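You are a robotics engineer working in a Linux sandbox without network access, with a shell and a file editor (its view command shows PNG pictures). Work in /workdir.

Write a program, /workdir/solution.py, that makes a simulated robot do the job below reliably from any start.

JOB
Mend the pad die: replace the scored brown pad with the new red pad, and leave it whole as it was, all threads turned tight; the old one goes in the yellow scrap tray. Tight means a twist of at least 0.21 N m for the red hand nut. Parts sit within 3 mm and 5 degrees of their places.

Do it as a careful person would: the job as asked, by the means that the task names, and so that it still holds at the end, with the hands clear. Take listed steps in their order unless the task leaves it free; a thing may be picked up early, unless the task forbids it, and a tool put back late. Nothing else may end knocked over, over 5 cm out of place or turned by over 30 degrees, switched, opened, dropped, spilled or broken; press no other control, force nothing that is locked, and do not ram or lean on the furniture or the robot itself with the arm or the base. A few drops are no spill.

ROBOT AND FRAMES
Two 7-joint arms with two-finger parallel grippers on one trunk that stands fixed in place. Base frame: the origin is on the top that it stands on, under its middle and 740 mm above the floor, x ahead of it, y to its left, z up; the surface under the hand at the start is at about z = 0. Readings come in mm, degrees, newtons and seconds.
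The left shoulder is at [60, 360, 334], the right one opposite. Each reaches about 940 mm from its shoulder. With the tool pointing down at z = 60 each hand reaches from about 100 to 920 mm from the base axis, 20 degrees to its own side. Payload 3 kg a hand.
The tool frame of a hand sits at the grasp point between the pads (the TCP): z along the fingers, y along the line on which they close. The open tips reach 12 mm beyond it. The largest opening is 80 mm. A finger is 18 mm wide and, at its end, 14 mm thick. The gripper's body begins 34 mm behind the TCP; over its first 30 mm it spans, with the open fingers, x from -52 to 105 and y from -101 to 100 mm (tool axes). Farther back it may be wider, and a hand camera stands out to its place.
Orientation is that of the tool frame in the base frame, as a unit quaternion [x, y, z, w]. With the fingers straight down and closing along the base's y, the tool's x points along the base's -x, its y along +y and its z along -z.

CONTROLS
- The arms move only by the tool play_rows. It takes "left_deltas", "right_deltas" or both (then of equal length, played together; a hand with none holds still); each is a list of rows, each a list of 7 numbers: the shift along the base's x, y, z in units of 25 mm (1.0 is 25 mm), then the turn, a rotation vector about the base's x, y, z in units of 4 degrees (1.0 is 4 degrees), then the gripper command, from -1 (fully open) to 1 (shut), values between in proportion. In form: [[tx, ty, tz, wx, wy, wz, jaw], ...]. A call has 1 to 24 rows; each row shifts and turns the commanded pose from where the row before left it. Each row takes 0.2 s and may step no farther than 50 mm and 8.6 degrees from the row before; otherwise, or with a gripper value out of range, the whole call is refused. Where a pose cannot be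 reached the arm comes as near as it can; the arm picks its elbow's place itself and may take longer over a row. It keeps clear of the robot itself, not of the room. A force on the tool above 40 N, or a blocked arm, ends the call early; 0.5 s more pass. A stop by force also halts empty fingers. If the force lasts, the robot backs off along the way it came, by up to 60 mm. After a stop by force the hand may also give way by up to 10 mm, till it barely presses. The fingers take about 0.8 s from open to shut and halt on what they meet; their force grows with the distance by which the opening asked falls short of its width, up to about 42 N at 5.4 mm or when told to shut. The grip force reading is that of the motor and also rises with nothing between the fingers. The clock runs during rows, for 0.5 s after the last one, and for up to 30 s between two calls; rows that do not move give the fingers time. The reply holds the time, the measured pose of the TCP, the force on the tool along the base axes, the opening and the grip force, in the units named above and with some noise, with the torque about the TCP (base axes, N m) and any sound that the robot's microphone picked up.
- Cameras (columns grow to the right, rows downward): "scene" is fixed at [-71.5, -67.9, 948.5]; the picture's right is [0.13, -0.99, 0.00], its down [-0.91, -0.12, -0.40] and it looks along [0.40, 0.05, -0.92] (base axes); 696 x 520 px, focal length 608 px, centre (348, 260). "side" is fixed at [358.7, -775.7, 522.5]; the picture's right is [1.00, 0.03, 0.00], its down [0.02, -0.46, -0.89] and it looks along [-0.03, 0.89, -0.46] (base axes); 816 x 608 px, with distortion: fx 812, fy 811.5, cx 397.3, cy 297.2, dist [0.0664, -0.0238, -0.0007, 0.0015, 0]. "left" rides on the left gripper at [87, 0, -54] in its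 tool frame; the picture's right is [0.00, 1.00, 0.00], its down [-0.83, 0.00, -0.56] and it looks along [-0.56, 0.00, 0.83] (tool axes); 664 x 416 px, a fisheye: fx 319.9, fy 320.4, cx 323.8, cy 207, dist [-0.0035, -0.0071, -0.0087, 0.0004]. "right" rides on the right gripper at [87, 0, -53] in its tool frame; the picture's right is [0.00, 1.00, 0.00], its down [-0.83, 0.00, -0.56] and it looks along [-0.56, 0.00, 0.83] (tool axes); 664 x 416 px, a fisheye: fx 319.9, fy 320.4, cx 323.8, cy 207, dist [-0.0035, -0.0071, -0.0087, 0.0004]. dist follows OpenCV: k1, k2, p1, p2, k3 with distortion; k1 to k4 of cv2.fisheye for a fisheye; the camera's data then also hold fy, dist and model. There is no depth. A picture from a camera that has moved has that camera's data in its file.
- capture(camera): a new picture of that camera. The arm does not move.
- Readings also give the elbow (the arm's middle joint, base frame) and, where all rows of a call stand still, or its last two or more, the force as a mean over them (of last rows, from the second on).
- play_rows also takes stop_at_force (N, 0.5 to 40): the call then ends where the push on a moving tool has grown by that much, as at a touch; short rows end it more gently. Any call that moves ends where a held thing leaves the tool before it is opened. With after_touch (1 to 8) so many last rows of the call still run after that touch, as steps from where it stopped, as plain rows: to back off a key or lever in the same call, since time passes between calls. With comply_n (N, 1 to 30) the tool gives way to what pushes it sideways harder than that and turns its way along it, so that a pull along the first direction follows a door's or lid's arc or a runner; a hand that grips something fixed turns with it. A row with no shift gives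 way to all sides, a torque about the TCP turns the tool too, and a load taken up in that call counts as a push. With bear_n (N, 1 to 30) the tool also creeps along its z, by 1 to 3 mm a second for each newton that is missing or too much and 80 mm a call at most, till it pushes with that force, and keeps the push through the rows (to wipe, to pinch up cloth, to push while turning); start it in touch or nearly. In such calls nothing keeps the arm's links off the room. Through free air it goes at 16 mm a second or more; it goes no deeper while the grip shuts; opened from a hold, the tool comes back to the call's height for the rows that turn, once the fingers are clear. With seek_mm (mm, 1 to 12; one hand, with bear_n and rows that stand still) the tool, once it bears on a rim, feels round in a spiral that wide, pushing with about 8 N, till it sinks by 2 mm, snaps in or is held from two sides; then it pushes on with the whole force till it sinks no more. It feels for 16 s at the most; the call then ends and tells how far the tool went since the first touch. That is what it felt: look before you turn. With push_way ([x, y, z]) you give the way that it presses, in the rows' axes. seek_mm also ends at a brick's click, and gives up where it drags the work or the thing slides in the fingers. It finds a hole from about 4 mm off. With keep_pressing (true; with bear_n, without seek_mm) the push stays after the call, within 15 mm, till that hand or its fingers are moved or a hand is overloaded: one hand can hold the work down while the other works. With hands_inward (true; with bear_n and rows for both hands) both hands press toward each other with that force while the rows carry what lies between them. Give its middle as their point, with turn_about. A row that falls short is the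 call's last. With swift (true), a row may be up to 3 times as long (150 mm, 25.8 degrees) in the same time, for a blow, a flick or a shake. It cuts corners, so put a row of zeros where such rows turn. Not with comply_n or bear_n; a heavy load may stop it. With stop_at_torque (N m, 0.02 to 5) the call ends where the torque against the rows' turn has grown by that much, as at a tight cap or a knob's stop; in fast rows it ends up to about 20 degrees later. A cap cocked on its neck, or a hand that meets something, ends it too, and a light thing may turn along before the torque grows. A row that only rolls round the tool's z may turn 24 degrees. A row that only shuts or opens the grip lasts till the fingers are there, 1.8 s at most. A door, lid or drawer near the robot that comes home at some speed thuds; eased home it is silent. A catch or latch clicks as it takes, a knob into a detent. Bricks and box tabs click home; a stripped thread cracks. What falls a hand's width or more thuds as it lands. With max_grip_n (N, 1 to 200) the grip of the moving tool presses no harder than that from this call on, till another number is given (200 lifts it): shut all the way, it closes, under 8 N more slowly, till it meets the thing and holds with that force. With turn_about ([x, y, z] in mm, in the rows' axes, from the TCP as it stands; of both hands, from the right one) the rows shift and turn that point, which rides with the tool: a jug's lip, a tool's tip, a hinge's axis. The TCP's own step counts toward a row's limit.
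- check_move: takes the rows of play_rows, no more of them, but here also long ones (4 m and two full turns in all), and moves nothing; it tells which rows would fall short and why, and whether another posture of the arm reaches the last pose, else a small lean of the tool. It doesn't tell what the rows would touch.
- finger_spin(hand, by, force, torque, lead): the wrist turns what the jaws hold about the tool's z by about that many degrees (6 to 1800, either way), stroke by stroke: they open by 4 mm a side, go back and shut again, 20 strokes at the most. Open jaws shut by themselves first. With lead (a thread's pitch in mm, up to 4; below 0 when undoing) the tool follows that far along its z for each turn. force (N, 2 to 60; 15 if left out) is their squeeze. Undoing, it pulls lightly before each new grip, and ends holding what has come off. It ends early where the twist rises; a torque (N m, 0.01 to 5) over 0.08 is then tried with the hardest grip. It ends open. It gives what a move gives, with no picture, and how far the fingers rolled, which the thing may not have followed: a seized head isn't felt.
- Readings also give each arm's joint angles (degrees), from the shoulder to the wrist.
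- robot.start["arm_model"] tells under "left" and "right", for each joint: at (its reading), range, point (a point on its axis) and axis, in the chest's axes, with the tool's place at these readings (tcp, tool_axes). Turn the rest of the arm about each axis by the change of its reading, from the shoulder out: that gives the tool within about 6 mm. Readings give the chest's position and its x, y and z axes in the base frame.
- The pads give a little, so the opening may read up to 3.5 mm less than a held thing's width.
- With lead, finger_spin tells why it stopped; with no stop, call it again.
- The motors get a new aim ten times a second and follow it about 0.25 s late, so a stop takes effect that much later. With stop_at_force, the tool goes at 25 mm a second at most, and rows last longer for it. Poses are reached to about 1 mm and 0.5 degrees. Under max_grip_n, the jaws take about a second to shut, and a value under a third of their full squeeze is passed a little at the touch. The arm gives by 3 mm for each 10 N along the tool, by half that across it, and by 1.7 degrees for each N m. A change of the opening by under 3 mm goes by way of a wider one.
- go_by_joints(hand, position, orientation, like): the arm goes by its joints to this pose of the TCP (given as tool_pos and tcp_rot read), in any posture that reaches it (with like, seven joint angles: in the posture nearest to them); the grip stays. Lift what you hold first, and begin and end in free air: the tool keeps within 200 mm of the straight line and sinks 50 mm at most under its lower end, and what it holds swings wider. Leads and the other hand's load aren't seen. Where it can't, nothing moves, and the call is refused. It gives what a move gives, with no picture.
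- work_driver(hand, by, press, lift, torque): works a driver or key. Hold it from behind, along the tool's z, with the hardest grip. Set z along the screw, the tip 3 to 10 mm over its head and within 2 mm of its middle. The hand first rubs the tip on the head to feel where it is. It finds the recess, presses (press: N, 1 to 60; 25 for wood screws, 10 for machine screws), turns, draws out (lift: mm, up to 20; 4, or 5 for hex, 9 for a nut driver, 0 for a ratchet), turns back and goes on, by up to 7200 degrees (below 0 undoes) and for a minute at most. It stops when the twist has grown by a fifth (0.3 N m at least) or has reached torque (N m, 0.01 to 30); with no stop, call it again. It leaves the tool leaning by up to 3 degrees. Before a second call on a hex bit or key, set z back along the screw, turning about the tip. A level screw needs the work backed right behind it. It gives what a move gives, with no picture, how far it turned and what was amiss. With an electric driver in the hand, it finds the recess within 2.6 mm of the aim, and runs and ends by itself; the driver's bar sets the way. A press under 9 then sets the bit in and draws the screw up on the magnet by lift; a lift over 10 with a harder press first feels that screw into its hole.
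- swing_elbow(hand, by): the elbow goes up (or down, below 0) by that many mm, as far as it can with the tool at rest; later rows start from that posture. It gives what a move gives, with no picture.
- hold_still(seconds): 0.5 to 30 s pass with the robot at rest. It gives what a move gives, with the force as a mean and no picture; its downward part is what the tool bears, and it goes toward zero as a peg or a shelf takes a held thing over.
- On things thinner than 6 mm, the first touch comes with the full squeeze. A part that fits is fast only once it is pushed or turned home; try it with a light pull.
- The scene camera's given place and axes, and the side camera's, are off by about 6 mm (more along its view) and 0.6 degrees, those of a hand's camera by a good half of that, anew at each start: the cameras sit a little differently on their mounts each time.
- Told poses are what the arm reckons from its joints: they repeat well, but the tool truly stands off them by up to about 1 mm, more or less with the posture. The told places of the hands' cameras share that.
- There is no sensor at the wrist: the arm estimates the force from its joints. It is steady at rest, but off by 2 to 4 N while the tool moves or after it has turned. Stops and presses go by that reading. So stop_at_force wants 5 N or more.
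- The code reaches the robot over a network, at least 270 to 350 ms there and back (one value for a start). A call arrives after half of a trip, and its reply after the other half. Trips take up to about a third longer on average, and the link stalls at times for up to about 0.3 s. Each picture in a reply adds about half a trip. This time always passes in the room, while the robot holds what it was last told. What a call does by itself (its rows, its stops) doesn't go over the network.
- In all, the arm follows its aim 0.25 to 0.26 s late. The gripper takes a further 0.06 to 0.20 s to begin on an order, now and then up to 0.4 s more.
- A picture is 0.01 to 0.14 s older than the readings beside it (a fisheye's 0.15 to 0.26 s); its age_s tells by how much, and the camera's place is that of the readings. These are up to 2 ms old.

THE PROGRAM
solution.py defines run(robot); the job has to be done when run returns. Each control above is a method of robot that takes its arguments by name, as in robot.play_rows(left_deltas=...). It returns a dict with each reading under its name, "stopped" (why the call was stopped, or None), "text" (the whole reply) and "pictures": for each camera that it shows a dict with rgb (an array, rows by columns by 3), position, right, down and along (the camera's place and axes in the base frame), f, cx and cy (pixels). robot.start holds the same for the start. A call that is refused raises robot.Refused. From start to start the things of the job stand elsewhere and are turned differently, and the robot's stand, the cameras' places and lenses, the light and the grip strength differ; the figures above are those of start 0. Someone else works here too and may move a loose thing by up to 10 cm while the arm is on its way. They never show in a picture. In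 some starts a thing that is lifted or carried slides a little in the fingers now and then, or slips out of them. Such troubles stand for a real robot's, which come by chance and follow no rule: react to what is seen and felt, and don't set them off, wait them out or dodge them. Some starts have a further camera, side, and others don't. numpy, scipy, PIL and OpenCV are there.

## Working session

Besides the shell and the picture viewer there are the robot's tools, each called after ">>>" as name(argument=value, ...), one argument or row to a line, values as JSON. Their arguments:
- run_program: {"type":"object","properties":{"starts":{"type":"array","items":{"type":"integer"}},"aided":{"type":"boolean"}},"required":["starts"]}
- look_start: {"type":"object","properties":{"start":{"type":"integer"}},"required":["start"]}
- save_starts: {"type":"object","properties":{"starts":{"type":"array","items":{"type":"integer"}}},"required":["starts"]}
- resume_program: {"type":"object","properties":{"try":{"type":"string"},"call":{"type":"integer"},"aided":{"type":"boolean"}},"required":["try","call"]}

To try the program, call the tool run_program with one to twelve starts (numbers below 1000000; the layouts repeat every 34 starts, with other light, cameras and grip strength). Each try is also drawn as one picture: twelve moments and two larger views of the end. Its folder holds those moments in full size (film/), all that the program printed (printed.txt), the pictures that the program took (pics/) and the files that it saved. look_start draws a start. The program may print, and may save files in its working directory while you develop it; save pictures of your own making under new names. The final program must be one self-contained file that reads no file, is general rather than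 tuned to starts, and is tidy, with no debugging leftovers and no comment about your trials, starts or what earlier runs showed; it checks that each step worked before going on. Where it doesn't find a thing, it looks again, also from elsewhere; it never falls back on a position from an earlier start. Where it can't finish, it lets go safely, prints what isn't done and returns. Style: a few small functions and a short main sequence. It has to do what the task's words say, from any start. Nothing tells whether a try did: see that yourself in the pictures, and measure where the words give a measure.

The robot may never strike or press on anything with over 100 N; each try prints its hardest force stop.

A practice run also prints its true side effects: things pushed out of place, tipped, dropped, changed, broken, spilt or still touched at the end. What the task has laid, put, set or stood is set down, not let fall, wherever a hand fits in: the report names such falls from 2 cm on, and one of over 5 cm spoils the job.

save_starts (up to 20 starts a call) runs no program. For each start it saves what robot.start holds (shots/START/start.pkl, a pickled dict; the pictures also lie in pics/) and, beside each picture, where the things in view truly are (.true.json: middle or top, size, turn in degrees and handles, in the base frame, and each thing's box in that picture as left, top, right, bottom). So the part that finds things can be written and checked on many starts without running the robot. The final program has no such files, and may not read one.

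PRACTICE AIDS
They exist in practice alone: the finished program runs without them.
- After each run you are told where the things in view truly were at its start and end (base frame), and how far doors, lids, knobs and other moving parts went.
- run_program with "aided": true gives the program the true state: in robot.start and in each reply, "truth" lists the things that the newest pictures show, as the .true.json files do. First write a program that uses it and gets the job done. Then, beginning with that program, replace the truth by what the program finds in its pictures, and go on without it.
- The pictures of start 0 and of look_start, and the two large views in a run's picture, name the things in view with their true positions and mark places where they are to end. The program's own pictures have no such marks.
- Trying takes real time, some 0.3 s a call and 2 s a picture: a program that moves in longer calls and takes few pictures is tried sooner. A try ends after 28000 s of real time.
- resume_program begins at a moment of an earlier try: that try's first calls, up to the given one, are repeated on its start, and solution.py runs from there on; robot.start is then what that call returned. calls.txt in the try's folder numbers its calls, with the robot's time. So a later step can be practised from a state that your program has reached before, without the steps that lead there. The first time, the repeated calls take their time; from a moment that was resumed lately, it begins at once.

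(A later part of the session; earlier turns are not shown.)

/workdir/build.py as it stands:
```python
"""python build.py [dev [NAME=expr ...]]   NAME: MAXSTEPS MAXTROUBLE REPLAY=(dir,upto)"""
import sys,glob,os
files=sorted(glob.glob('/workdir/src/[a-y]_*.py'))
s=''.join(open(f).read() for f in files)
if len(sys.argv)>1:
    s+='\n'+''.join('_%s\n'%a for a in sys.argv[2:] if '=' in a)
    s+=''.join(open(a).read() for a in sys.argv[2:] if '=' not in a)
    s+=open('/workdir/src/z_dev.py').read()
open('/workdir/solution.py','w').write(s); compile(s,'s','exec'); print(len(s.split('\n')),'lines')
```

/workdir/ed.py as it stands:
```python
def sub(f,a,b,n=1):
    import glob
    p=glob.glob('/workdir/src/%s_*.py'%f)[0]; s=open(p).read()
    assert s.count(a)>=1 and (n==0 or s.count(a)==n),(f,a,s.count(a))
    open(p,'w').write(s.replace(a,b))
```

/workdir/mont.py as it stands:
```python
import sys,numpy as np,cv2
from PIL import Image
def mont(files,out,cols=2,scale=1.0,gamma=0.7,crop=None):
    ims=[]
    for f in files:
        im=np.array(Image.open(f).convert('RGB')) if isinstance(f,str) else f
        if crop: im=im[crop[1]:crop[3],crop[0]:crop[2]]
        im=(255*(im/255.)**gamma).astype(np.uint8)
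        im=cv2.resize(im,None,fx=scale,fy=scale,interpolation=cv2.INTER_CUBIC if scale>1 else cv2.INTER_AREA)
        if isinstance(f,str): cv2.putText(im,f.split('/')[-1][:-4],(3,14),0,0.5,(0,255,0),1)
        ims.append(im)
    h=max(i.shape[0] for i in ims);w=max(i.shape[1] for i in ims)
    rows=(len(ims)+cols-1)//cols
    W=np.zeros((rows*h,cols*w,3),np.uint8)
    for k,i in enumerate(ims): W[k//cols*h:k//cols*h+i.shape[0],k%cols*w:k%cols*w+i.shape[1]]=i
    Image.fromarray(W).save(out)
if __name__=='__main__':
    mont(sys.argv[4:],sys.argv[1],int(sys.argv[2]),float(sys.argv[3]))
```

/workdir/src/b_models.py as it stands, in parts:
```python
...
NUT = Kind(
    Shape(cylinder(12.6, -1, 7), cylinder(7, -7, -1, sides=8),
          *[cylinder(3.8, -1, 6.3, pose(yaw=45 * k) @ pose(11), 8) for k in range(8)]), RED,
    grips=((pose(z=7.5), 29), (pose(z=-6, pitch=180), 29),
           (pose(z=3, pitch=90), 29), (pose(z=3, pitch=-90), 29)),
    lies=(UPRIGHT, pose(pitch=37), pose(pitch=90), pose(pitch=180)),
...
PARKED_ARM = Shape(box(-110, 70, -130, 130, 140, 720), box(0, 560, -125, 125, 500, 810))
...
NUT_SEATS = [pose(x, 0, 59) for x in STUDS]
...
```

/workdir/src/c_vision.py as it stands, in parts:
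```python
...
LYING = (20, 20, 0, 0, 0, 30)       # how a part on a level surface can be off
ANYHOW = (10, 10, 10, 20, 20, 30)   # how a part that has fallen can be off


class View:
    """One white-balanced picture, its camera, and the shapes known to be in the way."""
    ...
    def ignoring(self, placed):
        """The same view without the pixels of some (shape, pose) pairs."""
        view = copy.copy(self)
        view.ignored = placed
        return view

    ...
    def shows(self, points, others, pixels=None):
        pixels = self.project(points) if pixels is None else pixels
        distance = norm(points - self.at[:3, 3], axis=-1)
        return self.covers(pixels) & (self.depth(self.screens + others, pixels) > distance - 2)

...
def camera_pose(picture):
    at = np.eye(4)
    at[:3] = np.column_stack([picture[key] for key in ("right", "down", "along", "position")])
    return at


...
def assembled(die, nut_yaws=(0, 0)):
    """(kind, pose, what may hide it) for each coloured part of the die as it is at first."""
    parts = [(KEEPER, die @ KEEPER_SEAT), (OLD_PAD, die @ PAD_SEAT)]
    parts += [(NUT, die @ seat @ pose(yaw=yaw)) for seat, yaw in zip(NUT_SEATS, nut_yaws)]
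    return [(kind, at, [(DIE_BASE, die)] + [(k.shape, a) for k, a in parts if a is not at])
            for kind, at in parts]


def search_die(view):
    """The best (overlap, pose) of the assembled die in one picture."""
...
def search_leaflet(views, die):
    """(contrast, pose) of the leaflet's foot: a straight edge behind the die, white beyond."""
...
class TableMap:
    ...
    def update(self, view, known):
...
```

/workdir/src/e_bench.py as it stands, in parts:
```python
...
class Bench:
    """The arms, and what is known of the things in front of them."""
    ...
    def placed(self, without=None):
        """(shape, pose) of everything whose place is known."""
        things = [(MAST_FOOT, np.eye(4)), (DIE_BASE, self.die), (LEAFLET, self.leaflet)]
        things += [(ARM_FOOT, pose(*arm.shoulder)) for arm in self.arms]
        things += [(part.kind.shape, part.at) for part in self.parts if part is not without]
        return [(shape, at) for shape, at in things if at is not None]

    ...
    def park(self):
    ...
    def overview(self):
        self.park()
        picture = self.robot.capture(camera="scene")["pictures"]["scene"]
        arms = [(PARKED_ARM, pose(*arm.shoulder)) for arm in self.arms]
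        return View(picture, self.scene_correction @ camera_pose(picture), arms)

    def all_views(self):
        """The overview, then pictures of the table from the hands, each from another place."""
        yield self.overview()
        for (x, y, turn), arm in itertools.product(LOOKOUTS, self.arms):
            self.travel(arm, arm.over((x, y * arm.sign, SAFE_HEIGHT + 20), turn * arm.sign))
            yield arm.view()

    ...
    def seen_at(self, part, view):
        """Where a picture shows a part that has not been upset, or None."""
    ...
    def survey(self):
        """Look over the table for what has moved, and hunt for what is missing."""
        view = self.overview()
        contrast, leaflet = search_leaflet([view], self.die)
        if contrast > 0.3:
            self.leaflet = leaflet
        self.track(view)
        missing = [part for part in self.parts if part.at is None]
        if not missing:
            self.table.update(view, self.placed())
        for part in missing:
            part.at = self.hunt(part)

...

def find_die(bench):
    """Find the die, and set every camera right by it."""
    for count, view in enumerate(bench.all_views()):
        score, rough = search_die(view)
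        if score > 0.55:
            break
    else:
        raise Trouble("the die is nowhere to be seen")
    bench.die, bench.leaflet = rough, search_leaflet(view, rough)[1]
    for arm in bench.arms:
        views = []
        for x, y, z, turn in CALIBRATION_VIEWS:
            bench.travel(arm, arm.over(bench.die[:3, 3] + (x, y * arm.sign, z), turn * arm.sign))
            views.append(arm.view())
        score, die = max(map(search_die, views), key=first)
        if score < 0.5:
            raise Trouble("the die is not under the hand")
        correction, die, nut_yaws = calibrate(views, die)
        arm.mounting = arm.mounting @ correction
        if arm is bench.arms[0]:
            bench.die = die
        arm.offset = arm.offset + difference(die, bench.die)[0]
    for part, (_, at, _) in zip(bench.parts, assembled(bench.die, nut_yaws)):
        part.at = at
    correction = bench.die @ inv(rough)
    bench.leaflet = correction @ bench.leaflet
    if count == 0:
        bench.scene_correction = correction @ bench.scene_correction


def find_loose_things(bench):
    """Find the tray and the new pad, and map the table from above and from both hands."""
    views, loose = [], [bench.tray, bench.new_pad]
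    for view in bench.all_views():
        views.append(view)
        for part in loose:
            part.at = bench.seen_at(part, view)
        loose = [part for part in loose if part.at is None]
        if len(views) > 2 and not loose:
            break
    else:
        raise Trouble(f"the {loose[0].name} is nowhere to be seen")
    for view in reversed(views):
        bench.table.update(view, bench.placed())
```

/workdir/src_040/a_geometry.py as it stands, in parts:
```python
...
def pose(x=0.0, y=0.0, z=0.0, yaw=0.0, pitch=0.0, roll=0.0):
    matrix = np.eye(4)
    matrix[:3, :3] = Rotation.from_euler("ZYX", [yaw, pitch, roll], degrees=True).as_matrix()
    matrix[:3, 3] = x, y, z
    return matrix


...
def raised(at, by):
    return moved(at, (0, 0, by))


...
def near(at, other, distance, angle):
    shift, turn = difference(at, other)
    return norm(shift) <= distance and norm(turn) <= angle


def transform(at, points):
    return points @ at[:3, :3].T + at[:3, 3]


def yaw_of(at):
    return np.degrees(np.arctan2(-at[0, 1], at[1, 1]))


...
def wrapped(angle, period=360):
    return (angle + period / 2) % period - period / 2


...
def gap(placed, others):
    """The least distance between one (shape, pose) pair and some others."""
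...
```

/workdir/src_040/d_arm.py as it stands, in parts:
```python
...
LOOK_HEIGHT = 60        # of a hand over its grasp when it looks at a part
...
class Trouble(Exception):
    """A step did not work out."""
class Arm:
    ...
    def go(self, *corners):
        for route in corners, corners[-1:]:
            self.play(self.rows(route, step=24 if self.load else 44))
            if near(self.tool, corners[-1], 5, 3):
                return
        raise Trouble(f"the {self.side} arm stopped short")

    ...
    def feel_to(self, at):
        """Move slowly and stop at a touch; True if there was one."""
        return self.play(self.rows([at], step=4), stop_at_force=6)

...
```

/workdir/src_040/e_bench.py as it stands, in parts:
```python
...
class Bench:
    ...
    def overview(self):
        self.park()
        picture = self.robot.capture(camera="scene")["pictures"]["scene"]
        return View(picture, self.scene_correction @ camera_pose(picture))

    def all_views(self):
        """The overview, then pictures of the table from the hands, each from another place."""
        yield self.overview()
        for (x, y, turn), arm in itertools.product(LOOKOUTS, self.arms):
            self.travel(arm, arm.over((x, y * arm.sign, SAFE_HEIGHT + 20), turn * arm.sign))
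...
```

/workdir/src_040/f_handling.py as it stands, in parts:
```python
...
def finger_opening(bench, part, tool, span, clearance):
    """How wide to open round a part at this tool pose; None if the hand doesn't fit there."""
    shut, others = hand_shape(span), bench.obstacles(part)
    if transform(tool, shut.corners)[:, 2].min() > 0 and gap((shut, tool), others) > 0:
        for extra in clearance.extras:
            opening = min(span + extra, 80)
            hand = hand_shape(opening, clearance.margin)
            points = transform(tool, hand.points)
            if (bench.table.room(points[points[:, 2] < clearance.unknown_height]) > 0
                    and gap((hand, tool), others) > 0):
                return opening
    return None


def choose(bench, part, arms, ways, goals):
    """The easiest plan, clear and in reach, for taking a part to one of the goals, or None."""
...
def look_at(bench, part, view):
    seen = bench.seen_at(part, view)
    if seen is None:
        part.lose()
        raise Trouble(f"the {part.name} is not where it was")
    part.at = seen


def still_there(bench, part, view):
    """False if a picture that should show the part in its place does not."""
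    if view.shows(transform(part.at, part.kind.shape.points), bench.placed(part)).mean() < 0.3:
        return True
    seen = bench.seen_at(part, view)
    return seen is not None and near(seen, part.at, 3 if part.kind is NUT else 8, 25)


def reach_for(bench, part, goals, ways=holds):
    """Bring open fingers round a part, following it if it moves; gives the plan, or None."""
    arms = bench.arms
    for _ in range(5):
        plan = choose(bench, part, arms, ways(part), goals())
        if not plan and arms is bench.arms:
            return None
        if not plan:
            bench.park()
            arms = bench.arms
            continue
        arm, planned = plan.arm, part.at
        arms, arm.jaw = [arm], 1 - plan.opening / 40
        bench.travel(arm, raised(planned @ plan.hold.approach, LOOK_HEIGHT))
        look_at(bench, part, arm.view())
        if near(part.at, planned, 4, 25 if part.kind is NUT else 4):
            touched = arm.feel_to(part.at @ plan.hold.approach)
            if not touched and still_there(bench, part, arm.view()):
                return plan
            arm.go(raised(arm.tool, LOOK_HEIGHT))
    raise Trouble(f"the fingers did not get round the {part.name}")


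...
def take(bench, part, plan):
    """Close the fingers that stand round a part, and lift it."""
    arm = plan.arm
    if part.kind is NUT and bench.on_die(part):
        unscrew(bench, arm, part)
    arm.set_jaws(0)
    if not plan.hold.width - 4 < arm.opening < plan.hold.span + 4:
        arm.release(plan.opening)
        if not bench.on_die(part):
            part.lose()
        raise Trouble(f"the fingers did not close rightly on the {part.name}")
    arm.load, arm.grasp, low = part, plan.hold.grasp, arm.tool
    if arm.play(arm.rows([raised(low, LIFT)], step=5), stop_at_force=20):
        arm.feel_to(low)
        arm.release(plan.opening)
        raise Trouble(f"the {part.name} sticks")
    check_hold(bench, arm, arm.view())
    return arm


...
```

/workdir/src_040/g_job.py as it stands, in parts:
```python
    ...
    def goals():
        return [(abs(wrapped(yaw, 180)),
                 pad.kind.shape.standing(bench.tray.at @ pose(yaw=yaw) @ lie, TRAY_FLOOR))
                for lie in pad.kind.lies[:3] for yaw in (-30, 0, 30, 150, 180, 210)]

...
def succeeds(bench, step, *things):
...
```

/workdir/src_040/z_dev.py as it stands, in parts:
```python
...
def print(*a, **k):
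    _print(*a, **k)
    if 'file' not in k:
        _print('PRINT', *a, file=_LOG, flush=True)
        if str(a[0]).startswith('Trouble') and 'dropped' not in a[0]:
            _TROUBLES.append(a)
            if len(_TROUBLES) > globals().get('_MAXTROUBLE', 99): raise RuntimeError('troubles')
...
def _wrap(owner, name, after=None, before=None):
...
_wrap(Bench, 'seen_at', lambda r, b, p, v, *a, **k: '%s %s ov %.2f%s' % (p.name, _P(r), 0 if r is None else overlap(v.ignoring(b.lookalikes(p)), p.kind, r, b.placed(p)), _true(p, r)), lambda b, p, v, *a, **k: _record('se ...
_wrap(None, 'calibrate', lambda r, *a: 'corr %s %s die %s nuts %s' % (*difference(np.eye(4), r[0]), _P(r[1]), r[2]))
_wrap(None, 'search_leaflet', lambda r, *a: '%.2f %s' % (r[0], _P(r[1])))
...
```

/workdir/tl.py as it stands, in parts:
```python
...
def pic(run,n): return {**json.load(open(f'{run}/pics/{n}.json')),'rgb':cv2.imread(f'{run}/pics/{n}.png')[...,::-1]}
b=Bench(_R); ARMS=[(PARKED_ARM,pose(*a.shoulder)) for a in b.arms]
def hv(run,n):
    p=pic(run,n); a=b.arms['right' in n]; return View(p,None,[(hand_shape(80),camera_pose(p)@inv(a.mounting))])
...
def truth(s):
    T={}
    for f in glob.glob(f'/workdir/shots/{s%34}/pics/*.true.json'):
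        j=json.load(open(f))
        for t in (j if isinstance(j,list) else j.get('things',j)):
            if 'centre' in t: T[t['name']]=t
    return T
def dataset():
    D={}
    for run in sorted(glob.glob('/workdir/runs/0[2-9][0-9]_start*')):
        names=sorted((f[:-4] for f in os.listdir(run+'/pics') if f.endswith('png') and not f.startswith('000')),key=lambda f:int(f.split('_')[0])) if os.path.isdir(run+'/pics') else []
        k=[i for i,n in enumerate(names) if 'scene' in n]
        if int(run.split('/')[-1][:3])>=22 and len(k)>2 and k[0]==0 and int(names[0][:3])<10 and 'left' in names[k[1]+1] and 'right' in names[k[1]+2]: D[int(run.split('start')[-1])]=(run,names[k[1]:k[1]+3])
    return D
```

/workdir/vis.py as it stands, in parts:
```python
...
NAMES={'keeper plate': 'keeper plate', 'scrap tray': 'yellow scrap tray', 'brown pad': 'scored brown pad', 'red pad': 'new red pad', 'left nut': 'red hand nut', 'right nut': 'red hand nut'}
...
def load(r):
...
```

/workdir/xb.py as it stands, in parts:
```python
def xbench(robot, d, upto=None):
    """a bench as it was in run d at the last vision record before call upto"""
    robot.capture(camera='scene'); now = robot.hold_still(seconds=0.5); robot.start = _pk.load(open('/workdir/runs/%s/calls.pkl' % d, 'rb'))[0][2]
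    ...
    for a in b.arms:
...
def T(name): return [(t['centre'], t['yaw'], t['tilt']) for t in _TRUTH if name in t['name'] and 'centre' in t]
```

View /workdir/pics/b.png

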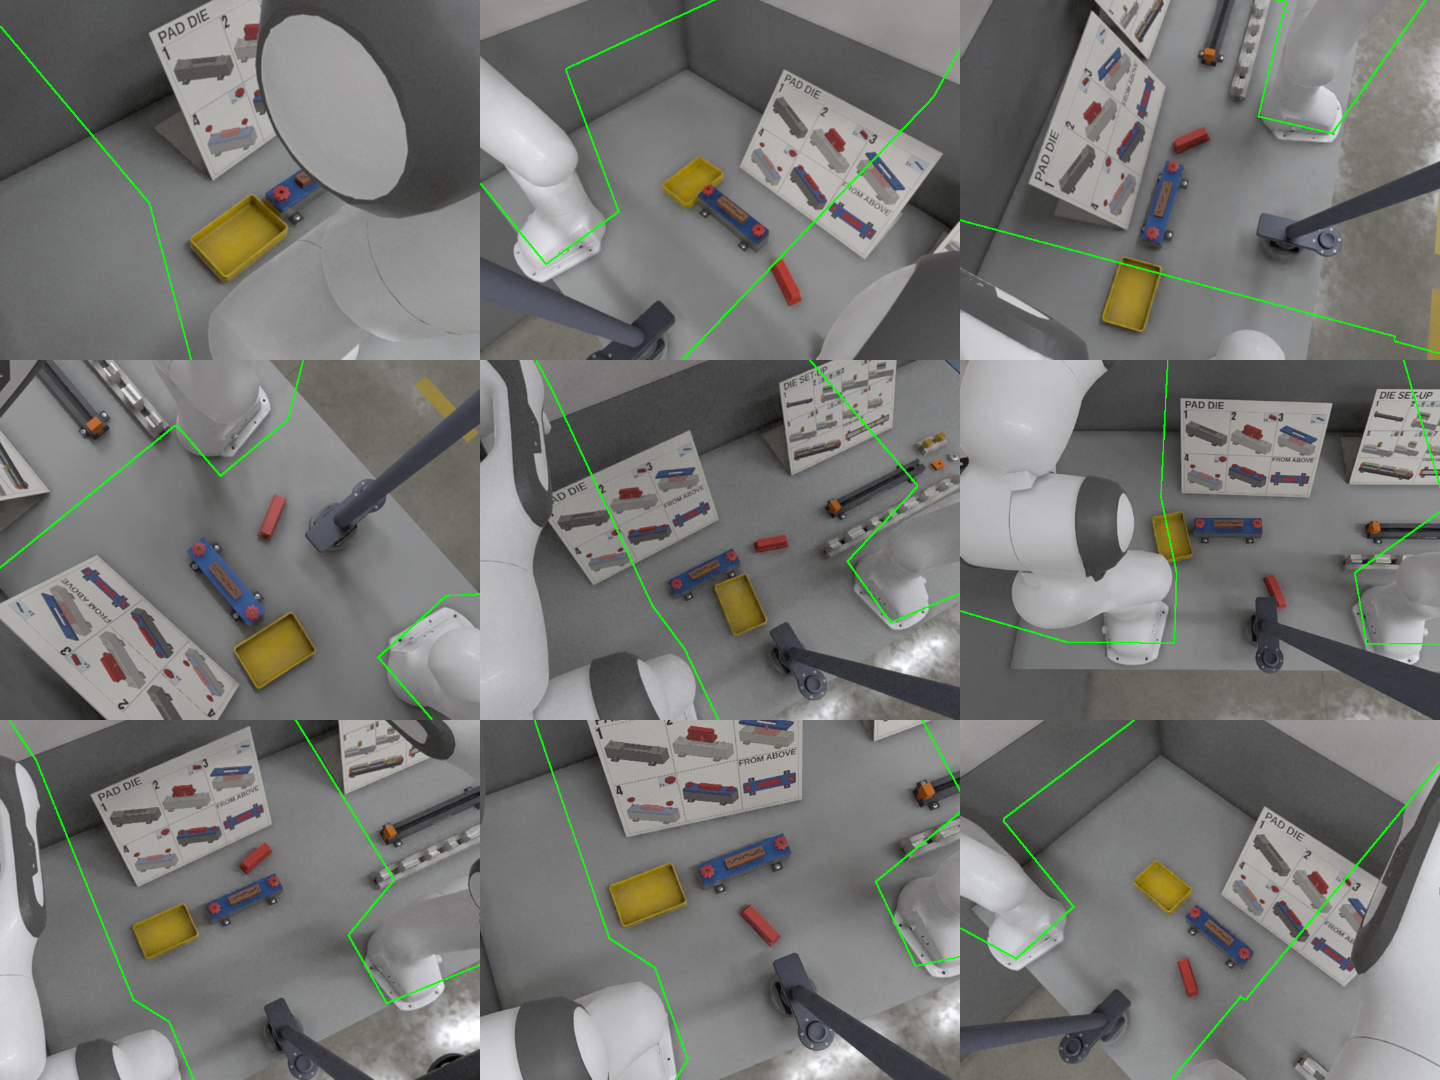

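```bash
cd /workdir && python - <<'E'
from ed import sub
sub('e','''        arms = [(PARKED_ARM, pose(*arm.shoulder)) for arm in self.arms]
        return View(picture, self.scene_correction @ camera_pose(picture), arms)
''','''        return View(picture, self.scene_correction @ camera_pose(picture))

    def without_arms(self, view):
        """The view less the robot's pale arms, which could pass for the table or the leaflet."""
        return view.ignoring([(PARKED_ARM, pose(*arm.shoulder)) for arm in self.arms])
''')
sub('e','search_leaflet([view], self.die)','search_leaflet([self.without_arms(view)], self.die)')
sub('e','if contrast > 0.3:','if contrast > CLEAR_EDGE:')
sub('e','self.table.update(view, self.placed())','self.table.update(self.without_arms(view), self.placed())')
sub('e','bench.table.update(view, bench.placed())','bench.table.update(bench.without_arms(view), bench.placed())')
sub('c','''ANYHOW = (10, 10, 10, 20, 20, 30)   # how a part that has fallen can be off
''','''ANYHOW = (10, 10, 10, 20, 20, 30)   # how a part that has fallen can be off
CLEAR_EDGE = 0.3                    # the contrast of the leaflet's foot when most of it is seen
''')
sub('e','''def find_die(bench):
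    """Find the die, and set every camera right by it."""
    for count, view in enumerate(bench.all_views()):
        score, rough = search_die(view)
        if score > 0.55:
            break
    else:
        raise Trouble("the die is nowhere to be seen")
    bench.die, bench.leaflet = rough, search_leaflet(view, rough)[1]
''','''def first_look(bench):
    """Rough poses of the die and the leaflet, and whether the die's comes from the overview."""
    views, dies = [], []
    for view in bench.all_views():
        views.append(bench.without_arms(view))
        score, die = search_die(view)
        dies += [(die, len(views) == 1)] * bool(score > 0.55)
        if dies:
            contrast, leaflet = search_leaflet(views, dies[0][0])
            if contrast > CLEAR_EDGE:
                break
    if not dies:
        raise Trouble("the die is nowhere to be seen")
    return leaflet, *dies[0]


def find_die(bench):
    """Find the die, and set every camera right by it."""
    bench.leaflet, rough, from_overview = first_look(bench)
    bench.die = rough
''')
sub('e','    if count == 0:\n','    if from_overview:\n')
sub('e','''    """Rough poses of the die and the leaflet, and whether the die's comes from the overview."""
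    views, dies = [], []
    for view in bench.all_views():
        views.append(bench.without_arms(view))
        score, die = search_die(view)
        dies += [(die, len(views) == 1)] * bool(score > 0.55)
        if dies:
            contrast, leaflet = search_leaflet(views, dies[0][0])
            if contrast > CLEAR_EDGE:
                break
    if not dies:
        raise Trouble("the die is nowhere to be seen")
    return leaflet, *dies[0]
''','''    """Rough poses of the die and the leaflet, and whether the die's comes from the overview."""
    views, found = [], False
    for view in bench.all_views():
        if not found:
            score, die = search_die(view)
            found, from_overview = score > 0.55, not views
        views.append(bench.without_arms(view))
        if found:
            contrast, leaflet = search_leaflet(views, die)
            if contrast > CLEAR_EDGE:
                break
    if not found:
        raise Trouble("the die is nowhere to be seen")
    return die, leaflet, from_overview
''')
sub('e','bench.leaflet, rough, from_overview = first_look(bench)','rough, bench.leaflet, from_overview = first_look(bench)')
E
cat > t2.py <<'E'
from tl import *
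from multiprocessing import Pool
cv2.setNumThreads(1)
D=dataset()
def job(s):
    run,n=D[s]; T=truth(s); die=pose(*T['keeper plate']['centre'][:2],0,-90); t=T['pad die leaflet']; true=pose(*t['centre'][:2],0,t['yaw']+90)@pose(-96.5)
    V=[b.without_arms(v) for v in (View(pic(run,n[0])),hv(run,n[1]),hv(run,n[2]))]; out=[]
    for vs in V[:1],V,V[1:],V[1:2]:
        t0=time.process_time(); c,at=search_leaflet(vs,die); e=inv(true)@at; out.append((c,e[0,3],e[1,3],yaw_of(e),time.process_time()-t0))
    return s,np.array(out)
with Pool(os.cpu_count()) as p: R=p.map(job,sorted(D))
np.set_printoptions(precision=2)
for k,name in enumerate(['scene','all','hands','left']):
    A=np.array([r[k] for s,r in R]); ok=A[:,0]>0.3
    print(name,'clear',ok.sum(),'of',len(A),'max err when clear',abs(A[ok,1:4]).max(0,initial=0),'contrast',np.percentile(A[:,0],[0,10,50,100]),'time',A[:,4].mean().round(1))
    print('   ',[(s,r[k][:4].round(2).tolist()) for s,r in R if (r[k][0]>.3 and (abs(r[k][1])>20 or abs(r[k][2])>30)) or (k<2 and r[k][0]<=.3)][:12])
    if k==2: print('    unclear errs',np.percentile(abs(A[~ok,1:4]),[50,90,100],axis=0).tolist())
E
nproc; OMP_NUM_THREADS=1 OPENBLAS_NUM_THREADS=1 python t2.py
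```

```text
2
scene clear 68 of 73 max err when clear [22.93 35.81  1.  ] contrast [0.11 0.31 0.36 0.4 ] time 0.5
    [(83, [0.25, -1.15, 7.64, 0.0]), (91, [0.39, -12.77, 35.81, -1.0]), (93, [0.36, 20.08, 17.26, 1.0]), (114, [0.38, 22.93, -8.18, -0.0]), (133, [0.26, 0.47, 2.15, 0.0]), (209, [0.23, -13.08, -4.64, 0.0]), (213, [0.27, -3.85, 3.39, 0.0]), (241, [0.11, 269.52, 302.77, -5.0]), (246, [0.38, -20.1, 4.91, 1.0])]
all clear 72 of 73 max err when clear [22.93 47.02  2.  ] contrast [0.27 0.35 0.38 0.4 ] time 2.0
    [(91, [0.39, -12.77, 35.81, -1.0]), (93, [0.36, 20.08, 17.26, 1.0]), (114, [0.38, 22.93, -8.18, -0.0]), (239, [0.35, -12.0, 47.02, 0.0]), (241, [0.27, 5.06, 3.19, 2.0]), (246, [0.38, -20.1, 4.91, 1.0])]
hands clear 32 of 73 max err when clear [  6.92 106.93   1.  ] contrast [0.24 0.27 0.3  0.34] time 1.5
    [(92, [0.3, -2.96, 106.93, -0.0]), (133, [0.33, -1.53, 62.15, 0.0]), (209, [0.32, 6.92, -54.64, 0.0]), (235, [0.34, 0.47, 62.15, 0.0]), (243, [0.32, -1.08, -49.64, 0.0])]
    unclear errs [[3.3875645561536203, 4.764704796212818, 0.9999999999999998], [5.364189522719869, 12.809969532224073, 2.0000000000000018], [9.338726457021096, 110.88809027354833, 2.0000000000000018]]
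left clear 2 of 73 max err when clear [ 6.92 14.64  0.  ] contrast [0.12 0.13 0.17 0.33] time 0.7
    []
```

```bash
cd /workdir && python - <<'E'
from ed import sub
sub('f','''    """How wide to open round a part at this tool pose; None if the hand doesn't fit there."""''','''    """How wide to open round a part at this tool pose; None if the hand can't come down to it."""''')
sub('f','''                    and gap((hand, tool), others) > 0):''','''                    and all(gap((hand, raised(tool, z)), others) > 0 for z in (0, 15, 30, 45))):''')
sub('f','''    """False if a picture that should show the part in its place does not."""
    if view.shows(transform(part.at, part.kind.shape.points), bench.placed(part)).mean() < 0.3:
        return True
''','''    """False if a picture with a free view of the part's place does not show it there."""
    points = transform(part.at, part.kind.shape.points)
    in_picture, unhidden = (view.shows(points, others).mean() for others in ([], bench.placed(part)))
    if unhidden < max(0.3, 0.9 * in_picture):
        return True
''')
sub('f','''    in_picture, unhidden = (view.shows(points, others).mean() for others in ([], bench.placed(part)))
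    if unhidden < max(0.3, 0.9 * in_picture):''','''    in_view, unhidden = (view.shows(points, others).mean() for others in ([], bench.placed(part)))
    if unhidden < max(0.3, 0.9 * in_view):''')
sub('f','''        plan = choose(bench, part, arms, ways(part), goals())
''','''        untried = [hold for hold in ways(part)
                   if not any(near(part.at @ hold.approach, at, 10, 20) for at in part.tried)]
        plan = choose(bench, part, arms, untried, goals())
''')
sub('f','''        look_at(bench, part, arm.view())
        if near(part.at, planned, 4, 25 if part.kind is NUT else 4):
            touched = arm.feel_to(part.at @ plan.hold.approach)
            if not touched and still_there(bench, part, arm.view()):
                return plan
            arm.go(raised(arm.tool, LOOK_HEIGHT))
''','''        part.tried.append(planned @ plan.hold.approach)
        look_at(bench, part, arm.view())
        if not near(part.at, planned, 4, 25 if part.kind is NUT else 4):
            part.tried.pop()
        elif arm.feel_to(part.at @ plan.hold.approach) or not still_there(bench, part, arm.view()):
            arm.go(raised(arm.tool, LOOK_HEIGHT))
        else:
            return plan
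''')
sub('f','''        raise Trouble(f"the {part.name} sticks")
''','''        raise Trouble(f"the {part.name} sticks")
    part.tried.clear()
''')
sub('e','''    views, loose = [], [bench.tray, bench.new_pad]
    for view in bench.all_views():
        views.append(view)
        for part in loose:
            part.at = bench.seen_at(part, view)
        loose = [part for part in loose if part.at is None]
        if len(views) > 2 and not loose:
            break
    else:
        raise Trouble(f"the {loose[0].name} is nowhere to be seen")
''','''    views, loose = [], [bench.tray, bench.new_pad]
    for view in bench.all_views():
        views.append(view)
        for part in loose:
            if (at := bench.seen_at(part, view)) is not None:
                part.at = at
        missing = [part for part in loose if part.at is None]
        if len(views) > 2 and not missing:
            break
    else:
        raise Trouble(f"the {missing[0].name} is nowhere to be seen")
''')
E
cat > t3.py <<'E'
from tl import *
from multiprocessing import Pool
from vis import _R
cv2.setNumThreads(1)
D=dataset()
def job(s):
    run,n=D[s]; T=truth(s); b=Bench(_R); b.die=pose(*T['keeper plate']['centre'][:2],0,-90); t=T['pad die leaflet']; b.leaflet=pose(*t['centre'][:2],0,t['yaw']+90)@pose(-96.5)
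    for p,(_,at,_) in zip(b.parts,assembled(b.die)): p.at=at
    if not os.path.exists(run+'/vision.pkl'): return s,None
    Vr=[r for r in pickle.load(open(run+'/vision.pkl','rb')) if 'parts' in r]
    V=[View(pic(run,n[0])),hv(run,n[1]),hv(run,n[2])]; out=[]
    for v,side in zip(V,('scene','left','right')):
        r=[r for r in Vr if side in r['file']]
        if not r: return s,None
        r=r[0]
        v.at=r['camera']@inv(camera_pose(r['picture']))@v.at if side=='scene' else v.at@inv(camera_pose(r['picture']))@r['camera']
        row=[]
        for p in b.tray,b.new_pad:
            at=b.seen_at(p,v)
            if at is not None: p.at=at
            t=T[NAMES[p.name]]; row+=[np.nan]*2 if p.at is None else [norm(p.at[:2,3]-t['centre'][:2]),abs(wrapped(yaw_of(p.at)-t['yaw'],180))]
        out.append(row)
    return s,np.array(out)
with Pool(2) as p: R=[x for x in p.map(job,sorted(D)) if x[1] is not None]
print(len(R))
for k in range(3):
    A=np.array([r[k] for s,r in R]); print(k,np.nanpercentile(A,[50,90,100],axis=0).T.round(1).tolist(),np.isnan(A).sum(0))
for s,r in R:
    if r[2].max()>5: print(s,r.round(1).tolist())
E
OMP_NUM_THREADS=1 OPENBLAS_NUM_THREADS=1 python t3.py
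```

```text
multiprocessing.pool.RemoteTraceback: 
"""
Traceback (most recent call last):
  File "/workdir/t3.py", line 21, in job
    t=T[NAMES[p.name]]; row+=[np.nan]*2 if p.at is None else [norm(p.at[:2,3]-t['centre'][:2]),abs(wrapped(yaw_of(p.at)-t['yaw'],180))]
      ~^^^^^^^^^^^^^^^
KeyError: 'yellow scrap tray'
"""

The above exception was the direct cause of the following exception:

Traceback (most recent call last):
  File "/workdir/t3.py", line 24, in <module>
    with Pool(2) as p: R=[x for x in p.map(job,sorted(D)) if x[1] is not None]
                                     ~~~~~^^^^^^^^^^^^^^^
KeyError: 'yellow scrap tray'
```

```bash
cd /workdir && sed -i "s/            if 'centre' in t: T\[t\['name'\]\]=t/            T[t['name']]={'centre':t.get('top'),**t}/" tl.py && python -c "
from tl import *
print(truth(24)['yellow scrap tray'])" && OMP_NUM_THREADS=1 OPENBLAS_NUM_THREADS=1 python t3.py 2>&1 | tail -20
```

```text
{'centre': [230.0, 99.0, 4.0], 'name': 'yellow scrap tray', 'top': [230.0, 99.0, 4.0], 'size': [140.0, 90.0], 'yaw': -178.0}
30
0 [[1.9, 3.3, 5.6], [0.3, 0.8, 1.8], [1.3, 3.5, 5.0], [0.3, 1.3, 2.0]] [0 0 0 0]
1 [[1.9, 3.3, 5.6], [0.3, 1.1, 1.8], [1.0, 2.0, 2.7], [0.1, 0.8, 1.1]] [0 0 0 0]
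2 [[2.4, 3.4, 5.1], [0.2, 0.5, 0.8], [1.1, 2.3, 2.7], [0.3, 0.8, 3.0]] [0 0 0 0]
133 [[1.2, 0.6, 0.5, 0.3], [0.5, 0.4, 1.0, 0.8], [5.1, 0.2, 1.0, 0.8]]
```

```bash
cd /workdir && python - <<'E'
from ed import sub
sub('e','''            if (at := bench.seen_at(part, view)) is not None:
                part.at = at
        missing = [part for part in loose if part.at is None]
        if len(views) > 2 and not missing:
            break
    else:
        raise Trouble(f"the {missing[0].name} is nowhere to be seen")
''','''            part.at = bench.seen_at(part, view)
        loose = [part for part in loose if part.at is None]
        if len(views) > 2 and not loose:
            break
    else:
        raise Trouble(f"the {loose[0].name} is nowhere to be seen")
''')
sub('z','''_wrap(None, 'calibrate',''','''_wrap(None, 'still_there', lambda r, b, p, v: '%s %s shown %.2f/%.2f' % (p.name, r, *[v.shows(transform(p.at, p.kind.shape.points), o).mean() for o in (b.placed(p), [])]))
_wrap(None, 'calibrate',''')
E
diff -r src src_040 | grep -c '^[<>]'; python build.py dev MAXTROUBLE=9
```

```text
91
1658 lines
```

>>> run_program(
  starts=[240,241,246,139,144,137,154,167,146,138,178,83],
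  aided=true,
)

```text
start 240: the program ran to its end; ended at 886 s after 359 calls; force stops 0; side effects: none; picture: runs/047_start240/film.png
truly, at the start (base frame, mm): new red pad middle [251.0, -180.0, 20.0], turned -13.0 degrees; keeper plate middle [305.0, -10.0, 47.0], turned -90.0 degrees; red hand nut middle [305.0, 76.0, 59.0], turned -90.0 degrees; red hand nut middle [305.0, -96.0, 59.0], turned -90.0 degrees; scored brown pad middle [305.0, -10.0, 48.0], turned -90.0 degrees; yellow scrap tray top [315.0, 215.0, 4.0], turned -90.0 degrees; pad die leaflet middle [535.0, -80.0, 133.0], turned -91.0 degrees; yellow scrap tray middle [315.0, 215.0, 15.0], turned -90.0 degrees
truly, at the end (base frame, mm): new red pad middle [305.0, -10.0, 48.0], turned 90.0 degrees; keeper plate middle [305.0, -10.0, 47.0], turned -90.0 degrees; red hand nut middle [305.0, 76.0, 59.0], turned 61.0 degrees; red hand nut middle [305.0, -96.0, 59.0], turned 48.0 degrees; scored brown pad middle [314.0, 219.0, 24.0], turned -91.0 degrees; yellow scrap tray top [315.0, 215.0, 4.0], turned -90.0 degrees
The die is mended.

start 241: the program ran to its end; ended at 835 s after 352 calls; force stops 0; side effects: none; picture: runs/047_start241/film.png
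truly, at the start (base frame, mm): new red pad middle [332.0, -78.0, 20.0], turned -163.0 degrees; keeper plate middle [305.0, 90.0, 47.0], turned -90.0 degrees; red hand nut middle [305.0, 176.0, 59.0], turned -90.0 degrees; red hand nut middle [305.0, 4.0, 59.0], turned -90.0 degrees; scored brown pad middle [305.0, 90.0, 48.0], turned -90.0 degrees; yellow scrap tray top [302.0, 273.0, 4.0], turned 93.0 degrees; pad die leaflet middle [551.0, 29.0, 133.0], turned -86.0 degrees; yellow scrap tray middle [302.0, 273.0, 15.0], turned 93.0 degrees
truly, at the end (base frame, mm): new red pad middle [305.0, 90.0, 48.0], turned -90.0 degrees; keeper plate middle [305.0, 90.0, 47.0], turned -90.0 degrees; red hand nut middle [305.0, 176.0, 59.0], turned 88.0 degrees; red hand nut middle [305.0, 4.0, 59.0], turned 76.0 degrees; scored brown pad middle [303.0, 275.0, 24.0], turned -87.0 degrees; yellow scrap tray top [302.0, 273.0, 4.0], turned 93.0 degrees
The die is mended.

start 246: the program ran to its end; ended at 850 s after 347 calls; force stops 0; side effects: none; picture: runs/047_start246/film.png
truly, at the start (base frame, mm): new red pad middle [154.0, 30.0, 20.0], turned -20.0 degrees; keeper plate middle [305.0, 40.0, 47.0], turned -90.0 degrees; red hand nut middle [305.0, 126.0, 59.0], turned -90.0 degrees; red hand nut middle [305.0, -46.0, 59.0], turned -90.0 degrees; scored brown pad middle [305.0, 40.0, 48.0], turned -90.0 degrees; yellow scrap tray top [262.0, 206.0, 4.0], turned -157.0 degrees; pad die leaflet middle [526.0, 59.0, 133.0], turned -83.0 degrees
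truly, at the end (base frame, mm): new red pad middle [305.0, 40.0, 48.0], turned -90.0 degrees; keeper plate middle [305.0, 41.0, 47.0], turned -90.0 degrees; red hand nut middle [305.0, 126.0, 59.0], turned 89.0 degrees; red hand nut middle [305.0, -46.0, 59.0], turned 53.0 degrees; scored brown pad middle [262.0, 205.0, 24.0], turned 23.0 degrees; yellow scrap tray top [262.0, 206.0, 4.0], turned -157.0 degrees
The die is mended.

start 139: the program ran to its end; ended at 910 s after 376 calls; force stops 0; side effects: none; picture: runs/047_start139/film.png
truly, at the start (base frame, mm): new red pad middle [332.0, -78.0, 20.0], turned -163.0 degrees; keeper plate middle [305.0, 90.0, 47.0], turned -90.0 degrees; red hand nut middle [305.0, 176.0, 59.0], turned -90.0 degrees; red hand nut middle [305.0, 4.0, 59.0], turned -90.0 degrees; scored brown pad middle [305.0, 90.0, 48.0], turned -90.0 degrees; yellow scrap tray top [302.0, 273.0, 4.0], turned 93.0 degrees; pad die leaflet middle [551.0, 29.0, 133.0], turned -86.0 degrees; yellow scrap tray middle [302.0, 273.0, 15.0], turned 93.0 degrees
truly, at the end (base frame, mm): new red pad middle [305.0, 90.0, 48.0], turned -90.0 degrees; keeper plate middle [305.0, 89.0, 47.0], turned -90.0 degrees; red hand nut middle [305.0, 176.0, 59.0], turned -101.0 degrees; red hand nut middle [305.0, 4.0, 59.0], turned 103.0 degrees; scored brown pad middle [305.0, 272.0, 24.0], turned -87.0 degrees; yellow scrap tray top [302.0, 273.0, 4.0], turned 93.0 degrees
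The die is mended.

start 144: the program ran to its end; ended at 838 s after 352 calls; force stops 0; side effects: none; picture: runs/047_start144/film.png
truly, at the start (base frame, mm): new red pad middle [154.0, 30.0, 20.0], turned -20.0 degrees; keeper plate middle [305.0, 40.0, 47.0], turned -90.0 degrees; red hand nut middle [305.0, 126.0, 59.0], turned -90.0 degrees; red hand nut middle [305.0, -46.0, 59.0], turned -90.0 degrees; scored brown pad middle [305.0, 40.0, 48.0], turned -90.0 degrees; yellow scrap tray top [262.0, 206.0, 4.0], turned -157.0 degrees; pad die leaflet middle [526.0, 59.0, 133.0], turned -83.0 degrees; yellow scrap tray middle [262.0, 206.0, 15.0], turned -157.0 degrees
truly, at the end (base frame, mm): new red pad middle [305.0, 40.0, 48.0], turned -90.0 degrees; keeper plate middle [305.0, 40.0, 47.0], turned -90.0 degrees; red hand nut middle [305.0, 126.0, 59.0], turned 82.0 degrees; red hand nut middle [305.0, -46.0, 59.0], turned -25.0 degrees; scored brown pad middle [265.0, 205.0, 24.0], turned -156.0 degrees; yellow scrap tray top [262.0, 206.0, 4.0], turned -157.0 degrees
The die is mended.

start 137: the program ran to its end; ended at 957 s after 380 calls; force stops 0; side effects: none; picture: runs/047_start137/film.png
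truly, at the start (base frame, mm): new red pad middle [85.0, -102.0, 20.0], turned -153.0 degrees; keeper plate middle [255.0, -60.0, 47.0], turned -90.0 degrees; red hand nut middle [255.0, 26.0, 59.0], turned -90.0 degrees; red hand nut middle [255.0, -146.0, 59.0], turned -90.0 degrees; scored brown pad middle [255.0, -60.0, 48.0], turned -90.0 degrees; yellow scrap tray top [269.0, 118.0, 4.0], turned 172.0 degrees; pad die leaflet middle [500.0, -68.0, 133.0], turned -82.0 degrees; die set-up leaflet middle [524.0, -680.0, 133.0], turned -90.0 degrees; yellow scrap tray middle [269.0, 118.0, 15.0], turned 172.0 degrees
truly, at the end (base frame, mm): new red pad middle [255.0, -60.0, 48.0], turned -90.0 degrees; keeper plate middle [255.0, -61.0, 47.0], turned -90.0 degrees; red hand nut middle [255.0, 26.0, 59.0], turned 39.0 degrees; red hand nut middle [255.0, -146.0, 59.0], turned 39.0 degrees; scored brown pad middle [270.0, 119.0, 24.0], turned -7.0 degrees; yellow scrap tray top [269.0, 118.0, 4.0], turned 172.0 degrees
The die is mended.

start 154: the program ran to its end; ended at 1064 s after 440 calls; force stops 0; side effects: none; picture: runs/047_start154/film.png
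truly, at the start (base frame, mm): new red pad middle [109.0, -45.0, 20.0], turned 19.0 degrees; keeper plate middle [305.0, 90.0, 47.0], turned -90.0 degrees; red hand nut middle [305.0, 176.0, 59.0], turned -90.0 degrees; red hand nut middle [305.0, 4.0, 59.0], turned -90.0 degrees; scored brown pad middle [305.0, 90.0, 48.0], turned -90.0 degrees; yellow scrap tray top [278.0, 262.0, 4.0], turned 14.0 degrees; pad die leaflet middle [530.0, 24.0, 133.0], turned -92.0 degrees; yellow scrap tray middle [278.0, 262.0, 15.0], turned 14.0 degrees
truly, at the end (base frame, mm): new red pad middle [305.0, 90.0, 48.0], turned 90.0 degrees; keeper plate middle [305.0, 89.0, 47.0], turned -90.0 degrees; red hand nut middle [305.0, 176.0, 59.0], turned 161.0 degrees; red hand nut middle [305.0, 4.0, 59.0], turned 32.0 degrees; scored brown pad middle [277.0, 263.0, 24.0], turned -166.0 degrees; yellow scrap tray top [278.0, 262.0, 4.0], turned 14.0 degrees
Trouble: the left nut left the fingers.
Trouble: the left nut left the fingers.
The die is mended.

start 167: the program ran to its end; ended at 838 s after 345 calls; force stops 0; side effects: none; picture: runs/047_start167/film.png
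truly, at the start (base frame, mm): new red pad middle [299.0, -130.0, 20.0], turned 73.0 degrees; keeper plate middle [305.0, 90.0, 47.0], turned -90.0 degrees; red hand nut middle [305.0, 176.0, 59.0], turned -90.0 degrees; red hand nut middle [305.0, 4.0, 59.0], turned -90.0 degrees; scored brown pad middle [305.0, 90.0, 48.0], turned -90.0 degrees; yellow scrap tray top [182.0, 43.0, 4.0], turned -6.0 degrees; pad die leaflet middle [537.0, 181.0, 133.0], turned -88.0 degrees
truly, at the end (base frame, mm): new red pad middle [305.0, 90.0, 48.0], turned 90.0 degrees; keeper plate middle [305.0, 91.0, 47.0], turned -90.0 degrees; red hand nut middle [305.0, 176.0, 59.0], turned 93.0 degrees; red hand nut middle [305.0, 4.0, 59.0], turned 30.0 degrees; scored brown pad middle [181.0, 43.0, 24.0], turned -7.0 degrees; yellow scrap tray top [182.0, 43.0, 4.0], turned -6.0 degrees
The die is mended.

start 146: the program ran to its end; ended at 838 s after 343 calls; force stops 0; side effects: none; picture: runs/047_start146/film.png
truly, at the start (base frame, mm): new red pad middle [189.0, -203.0, 20.0], turned 7.0 degrees; keeper plate middle [255.0, -60.0, 47.0], turned -90.0 degrees; red hand nut middle [255.0, 26.0, 59.0], turned -90.0 degrees; red hand nut middle [255.0, -146.0, 59.0], turned -90.0 degrees; scored brown pad middle [255.0, -60.0, 48.0], turned -90.0 degrees; yellow scrap tray top [265.0, 165.0, 4.0], turned -90.0 degrees; pad die leaflet middle [507.0, -31.0, 133.0], turned -88.0 degrees; yellow scrap tray middle [265.0, 165.0, 15.0], turned -90.0 degrees; die set-up leaflet middle [524.0, -680.0, 133.0], turned -90.0 degrees
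truly, at the end (base frame, mm): new red pad middle [255.0, -60.0, 48.0], turned 90.0 degrees; keeper plate middle [255.0, -60.0, 47.0], turned -90.0 degrees; red hand nut middle [255.0, 26.0, 59.0], turned 52.0 degrees; red hand nut middle [255.0, -146.0, 59.0], turned 40.0 degrees; scored brown pad middle [266.0, 165.0, 24.0], turned -90.0 degrees; yellow scrap tray top [265.0, 165.0, 4.0], turned -90.0 degrees
The die is mended.

start 138: the program ran to its end; ended at 839 s after 350 calls; force stops 0; side effects: none; picture: runs/047_start138/film.png
truly, at the start (base frame, mm): new red pad middle [251.0, -180.0, 20.0], turned -13.0 degrees; keeper plate middle [305.0, -10.0, 47.0], turned -90.0 degrees; red hand nut middle [305.0, 76.0, 59.0], turned -90.0 degrees; red hand nut middle [305.0, -96.0, 59.0], turned -90.0 degrees; scored brown pad middle [305.0, -10.0, 48.0], turned -90.0 degrees; yellow scrap tray top [315.0, 215.0, 4.0], turned -90.0 degrees; pad die leaflet middle [535.0, -80.0, 133.0], turned -91.0 degrees; yellow scrap tray middle [315.0, 215.0, 15.0], turned -90.0 degrees
truly, at the end (base frame, mm): new red pad middle [305.0, -10.0, 48.0], turned 90.0 degrees; keeper plate middle [306.0, -10.0, 47.0], turned -90.0 degrees; red hand nut middle [305.0, 76.0, 59.0], turned 1.0 degrees; red hand nut middle [305.0, -96.0, 59.0], turned -80.0 degrees; scored brown pad middle [318.0, 215.0, 24.0], turned -90.0 degrees; yellow scrap tray top [316.0, 216.0, 4.0], turned -90.0 degrees
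The die is mended.

start 178: the program ran to its end; ended at 847 s after 349 calls; force stops 0; side effects: none; picture: runs/047_start178/film.png
truly, at the start (base frame, mm): new red pad middle [154.0, 30.0, 20.0], turned -20.0 degrees; keeper plate middle [305.0, 40.0, 47.0], turned -90.0 degrees; red hand nut middle [305.0, 126.0, 59.0], turned -90.0 degrees; red hand nut middle [305.0, -46.0, 59.0], turned -90.0 degrees; scored brown pad middle [305.0, 40.0, 48.0], turned -90.0 degrees; yellow scrap tray top [262.0, 206.0, 4.0], turned -157.0 degrees; pad die leaflet middle [526.0, 59.0, 133.0], turned -83.0 degrees; yellow scrap tray middle [262.0, 206.0, 15.0], turned -157.0 degrees
truly, at the end (base frame, mm): new red pad middle [305.0, 40.0, 48.0], turned -90.0 degrees; keeper plate middle [305.0, 40.0, 47.0], turned -90.0 degrees; red hand nut middle [305.0, 126.0, 59.0], turned 95.0 degrees; red hand nut middle [305.0, -46.0, 59.0], turned 51.0 degrees; scored brown pad middle [263.0, 206.0, 24.0], turned 24.0 degrees; yellow scrap tray top [262.0, 206.0, 4.0], turned -157.0 degrees
The die is mended.

start 83: the program ran to its end; ended at 883 s after 375 calls; force stops 0; side effects: none; picture: runs/047_start83/film.png
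truly, at the start (base frame, mm): new red pad middle [319.0, -115.0, 20.0], turned 65.0 degrees; keeper plate middle [355.0, 90.0, 47.0], turned -90.0 degrees; red hand nut middle [355.0, 176.0, 59.0], turned -90.0 degrees; red hand nut middle [355.0, 4.0, 59.0], turned -90.0 degrees; scored brown pad middle [355.0, 90.0, 48.0], turned -90.0 degrees; yellow scrap tray top [371.0, 253.0, 4.0], turned -178.0 degrees; pad die leaflet middle [604.0, -7.0, 133.0], turned -91.0 degrees; yellow scrap tray middle [371.0, 253.0, 15.0], turned -178.0 degrees
truly, at the end (base frame, mm): new red pad middle [355.0, 90.0, 48.0], turned 90.0 degrees; keeper plate middle [355.0, 90.0, 47.0], turned -90.0 degrees; red hand nut middle [355.0, 176.0, 59.0], turned 36.0 degrees; red hand nut middle [355.0, 4.0, 59.0], turned 60.0 degrees; scored brown pad middle [369.0, 255.0, 24.0], turned 4.0 degrees; yellow scrap tray top [371.0, 253.0, 4.0], turned -178.0 degrees
Trouble: the left nut left the fingers.
The die is mended.
```

```bash
cd /workdir; grep -H "still_there.*False" runs/047_*/log.txt | cut -c1-140; grep -h "still_there" runs/047_*/log.txt | awk '{print $2,$3,$6}' | sort | uniq -c | sort -k2,3 | awk '{printf "%s %s %s x%s; ", $2,$3,$4,$1}' | cut -c1-1500; echo; grep -h -o "choose.*([0-9.]*s)" runs/047_*/log.txt | sed 's/.*(\(.*\)s)/\1/' | sort -n | tail -5 | tr '\n' ' '
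cat > x3.py <<'E'
def run(robot):
    b = xbench(robot, _SRC, 999); robot.capture(camera='scene'); nuts = sorted(T('nut'), key=lambda t: t[0][1]); print(nuts)
    for p, (c, yaw, _) in zip(b.nuts, nuts): p.at = pose(*c, yaw)
    c, yaw, _ = T('brown')[0]; b.old_pad.at = pose(*c, yaw)
    k = _NUT; print(succeeds(b, fasten, b.nuts[k], NUT_SEATS[k])); b.park()
E
grep -n go_by runs/043_start246/calls.txt | tail -3; python build.py dev "SRC='047_start240'" NUT=0 xb.py x3.py
```

```text
runs/047_start139/log.txt:      still_there brown pad False shown 0.90/0.95 (0.1s)
runs/047_start139/log.txt:      still_there right nut False shown 1.00/1.00 (0.4s)
runs/047_start144/log.txt:      still_there brown pad False shown 0.89/0.95 (0.1s)
runs/047_start240/log.txt:      still_there left nut False shown 1.00/1.00 (0.3s)
brown pad 0.86/0.92 x1; brown pad 0.86/0.96 x1; brown pad 0.87/0.93 x1; brown pad 0.89/0.95 x1; brown pad 0.89/0.97 x1; brown pad 0.90/0.95 x1; brown pad 0.92/0.97 x1; brown pad 0.92/0.98 x1; brown pad 0.94/1.00 x1; brown pad 0.92/1.00 x2; brown pad 0.89/0.98 x3; keeper plate 0.59/0.82 x1; keeper plate 0.59/0.85 x1; keeper plate 0.79/0.79 x1; keeper plate 0.84/0.84 x1; keeper plate 0.58/0.84 x2; keeper plate 0.60/0.85 x2; keeper plate 0.80/0.80 x2; keeper plate 0.82/0.82 x2; keeper plate 0.55/0.78 x3; keeper plate 0.57/0.80 x3; keeper plate 0.78/0.78 x3; keeper plate 0.85/0.85 x3; left nut 0.61/1.00 x1; left nut 0.96/1.00 x1; left nut 0.97/1.00 x11; left nut 1.00/1.00 x15; red pad 0.89/0.89 x1; red pad 0.92/0.92 x1; red pad 0.94/0.94 x1; red pad 0.95/0.95 x2; red pad 0.96/0.96 x2; red pad 0.97/0.97 x2; red pad 1.00/1.00 x5; right nut 0.96/1.00 x1; right nut 0.97/1.00 x11; right nut 1.00/1.00 x13; 

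0.4 0.4 0.6 1.7 1.8 490:490 1019.4 s go_by_joints
494:494 1025.0 s go_by_joints
529:529 1083.0 s go_by_joints
1678 lines
```

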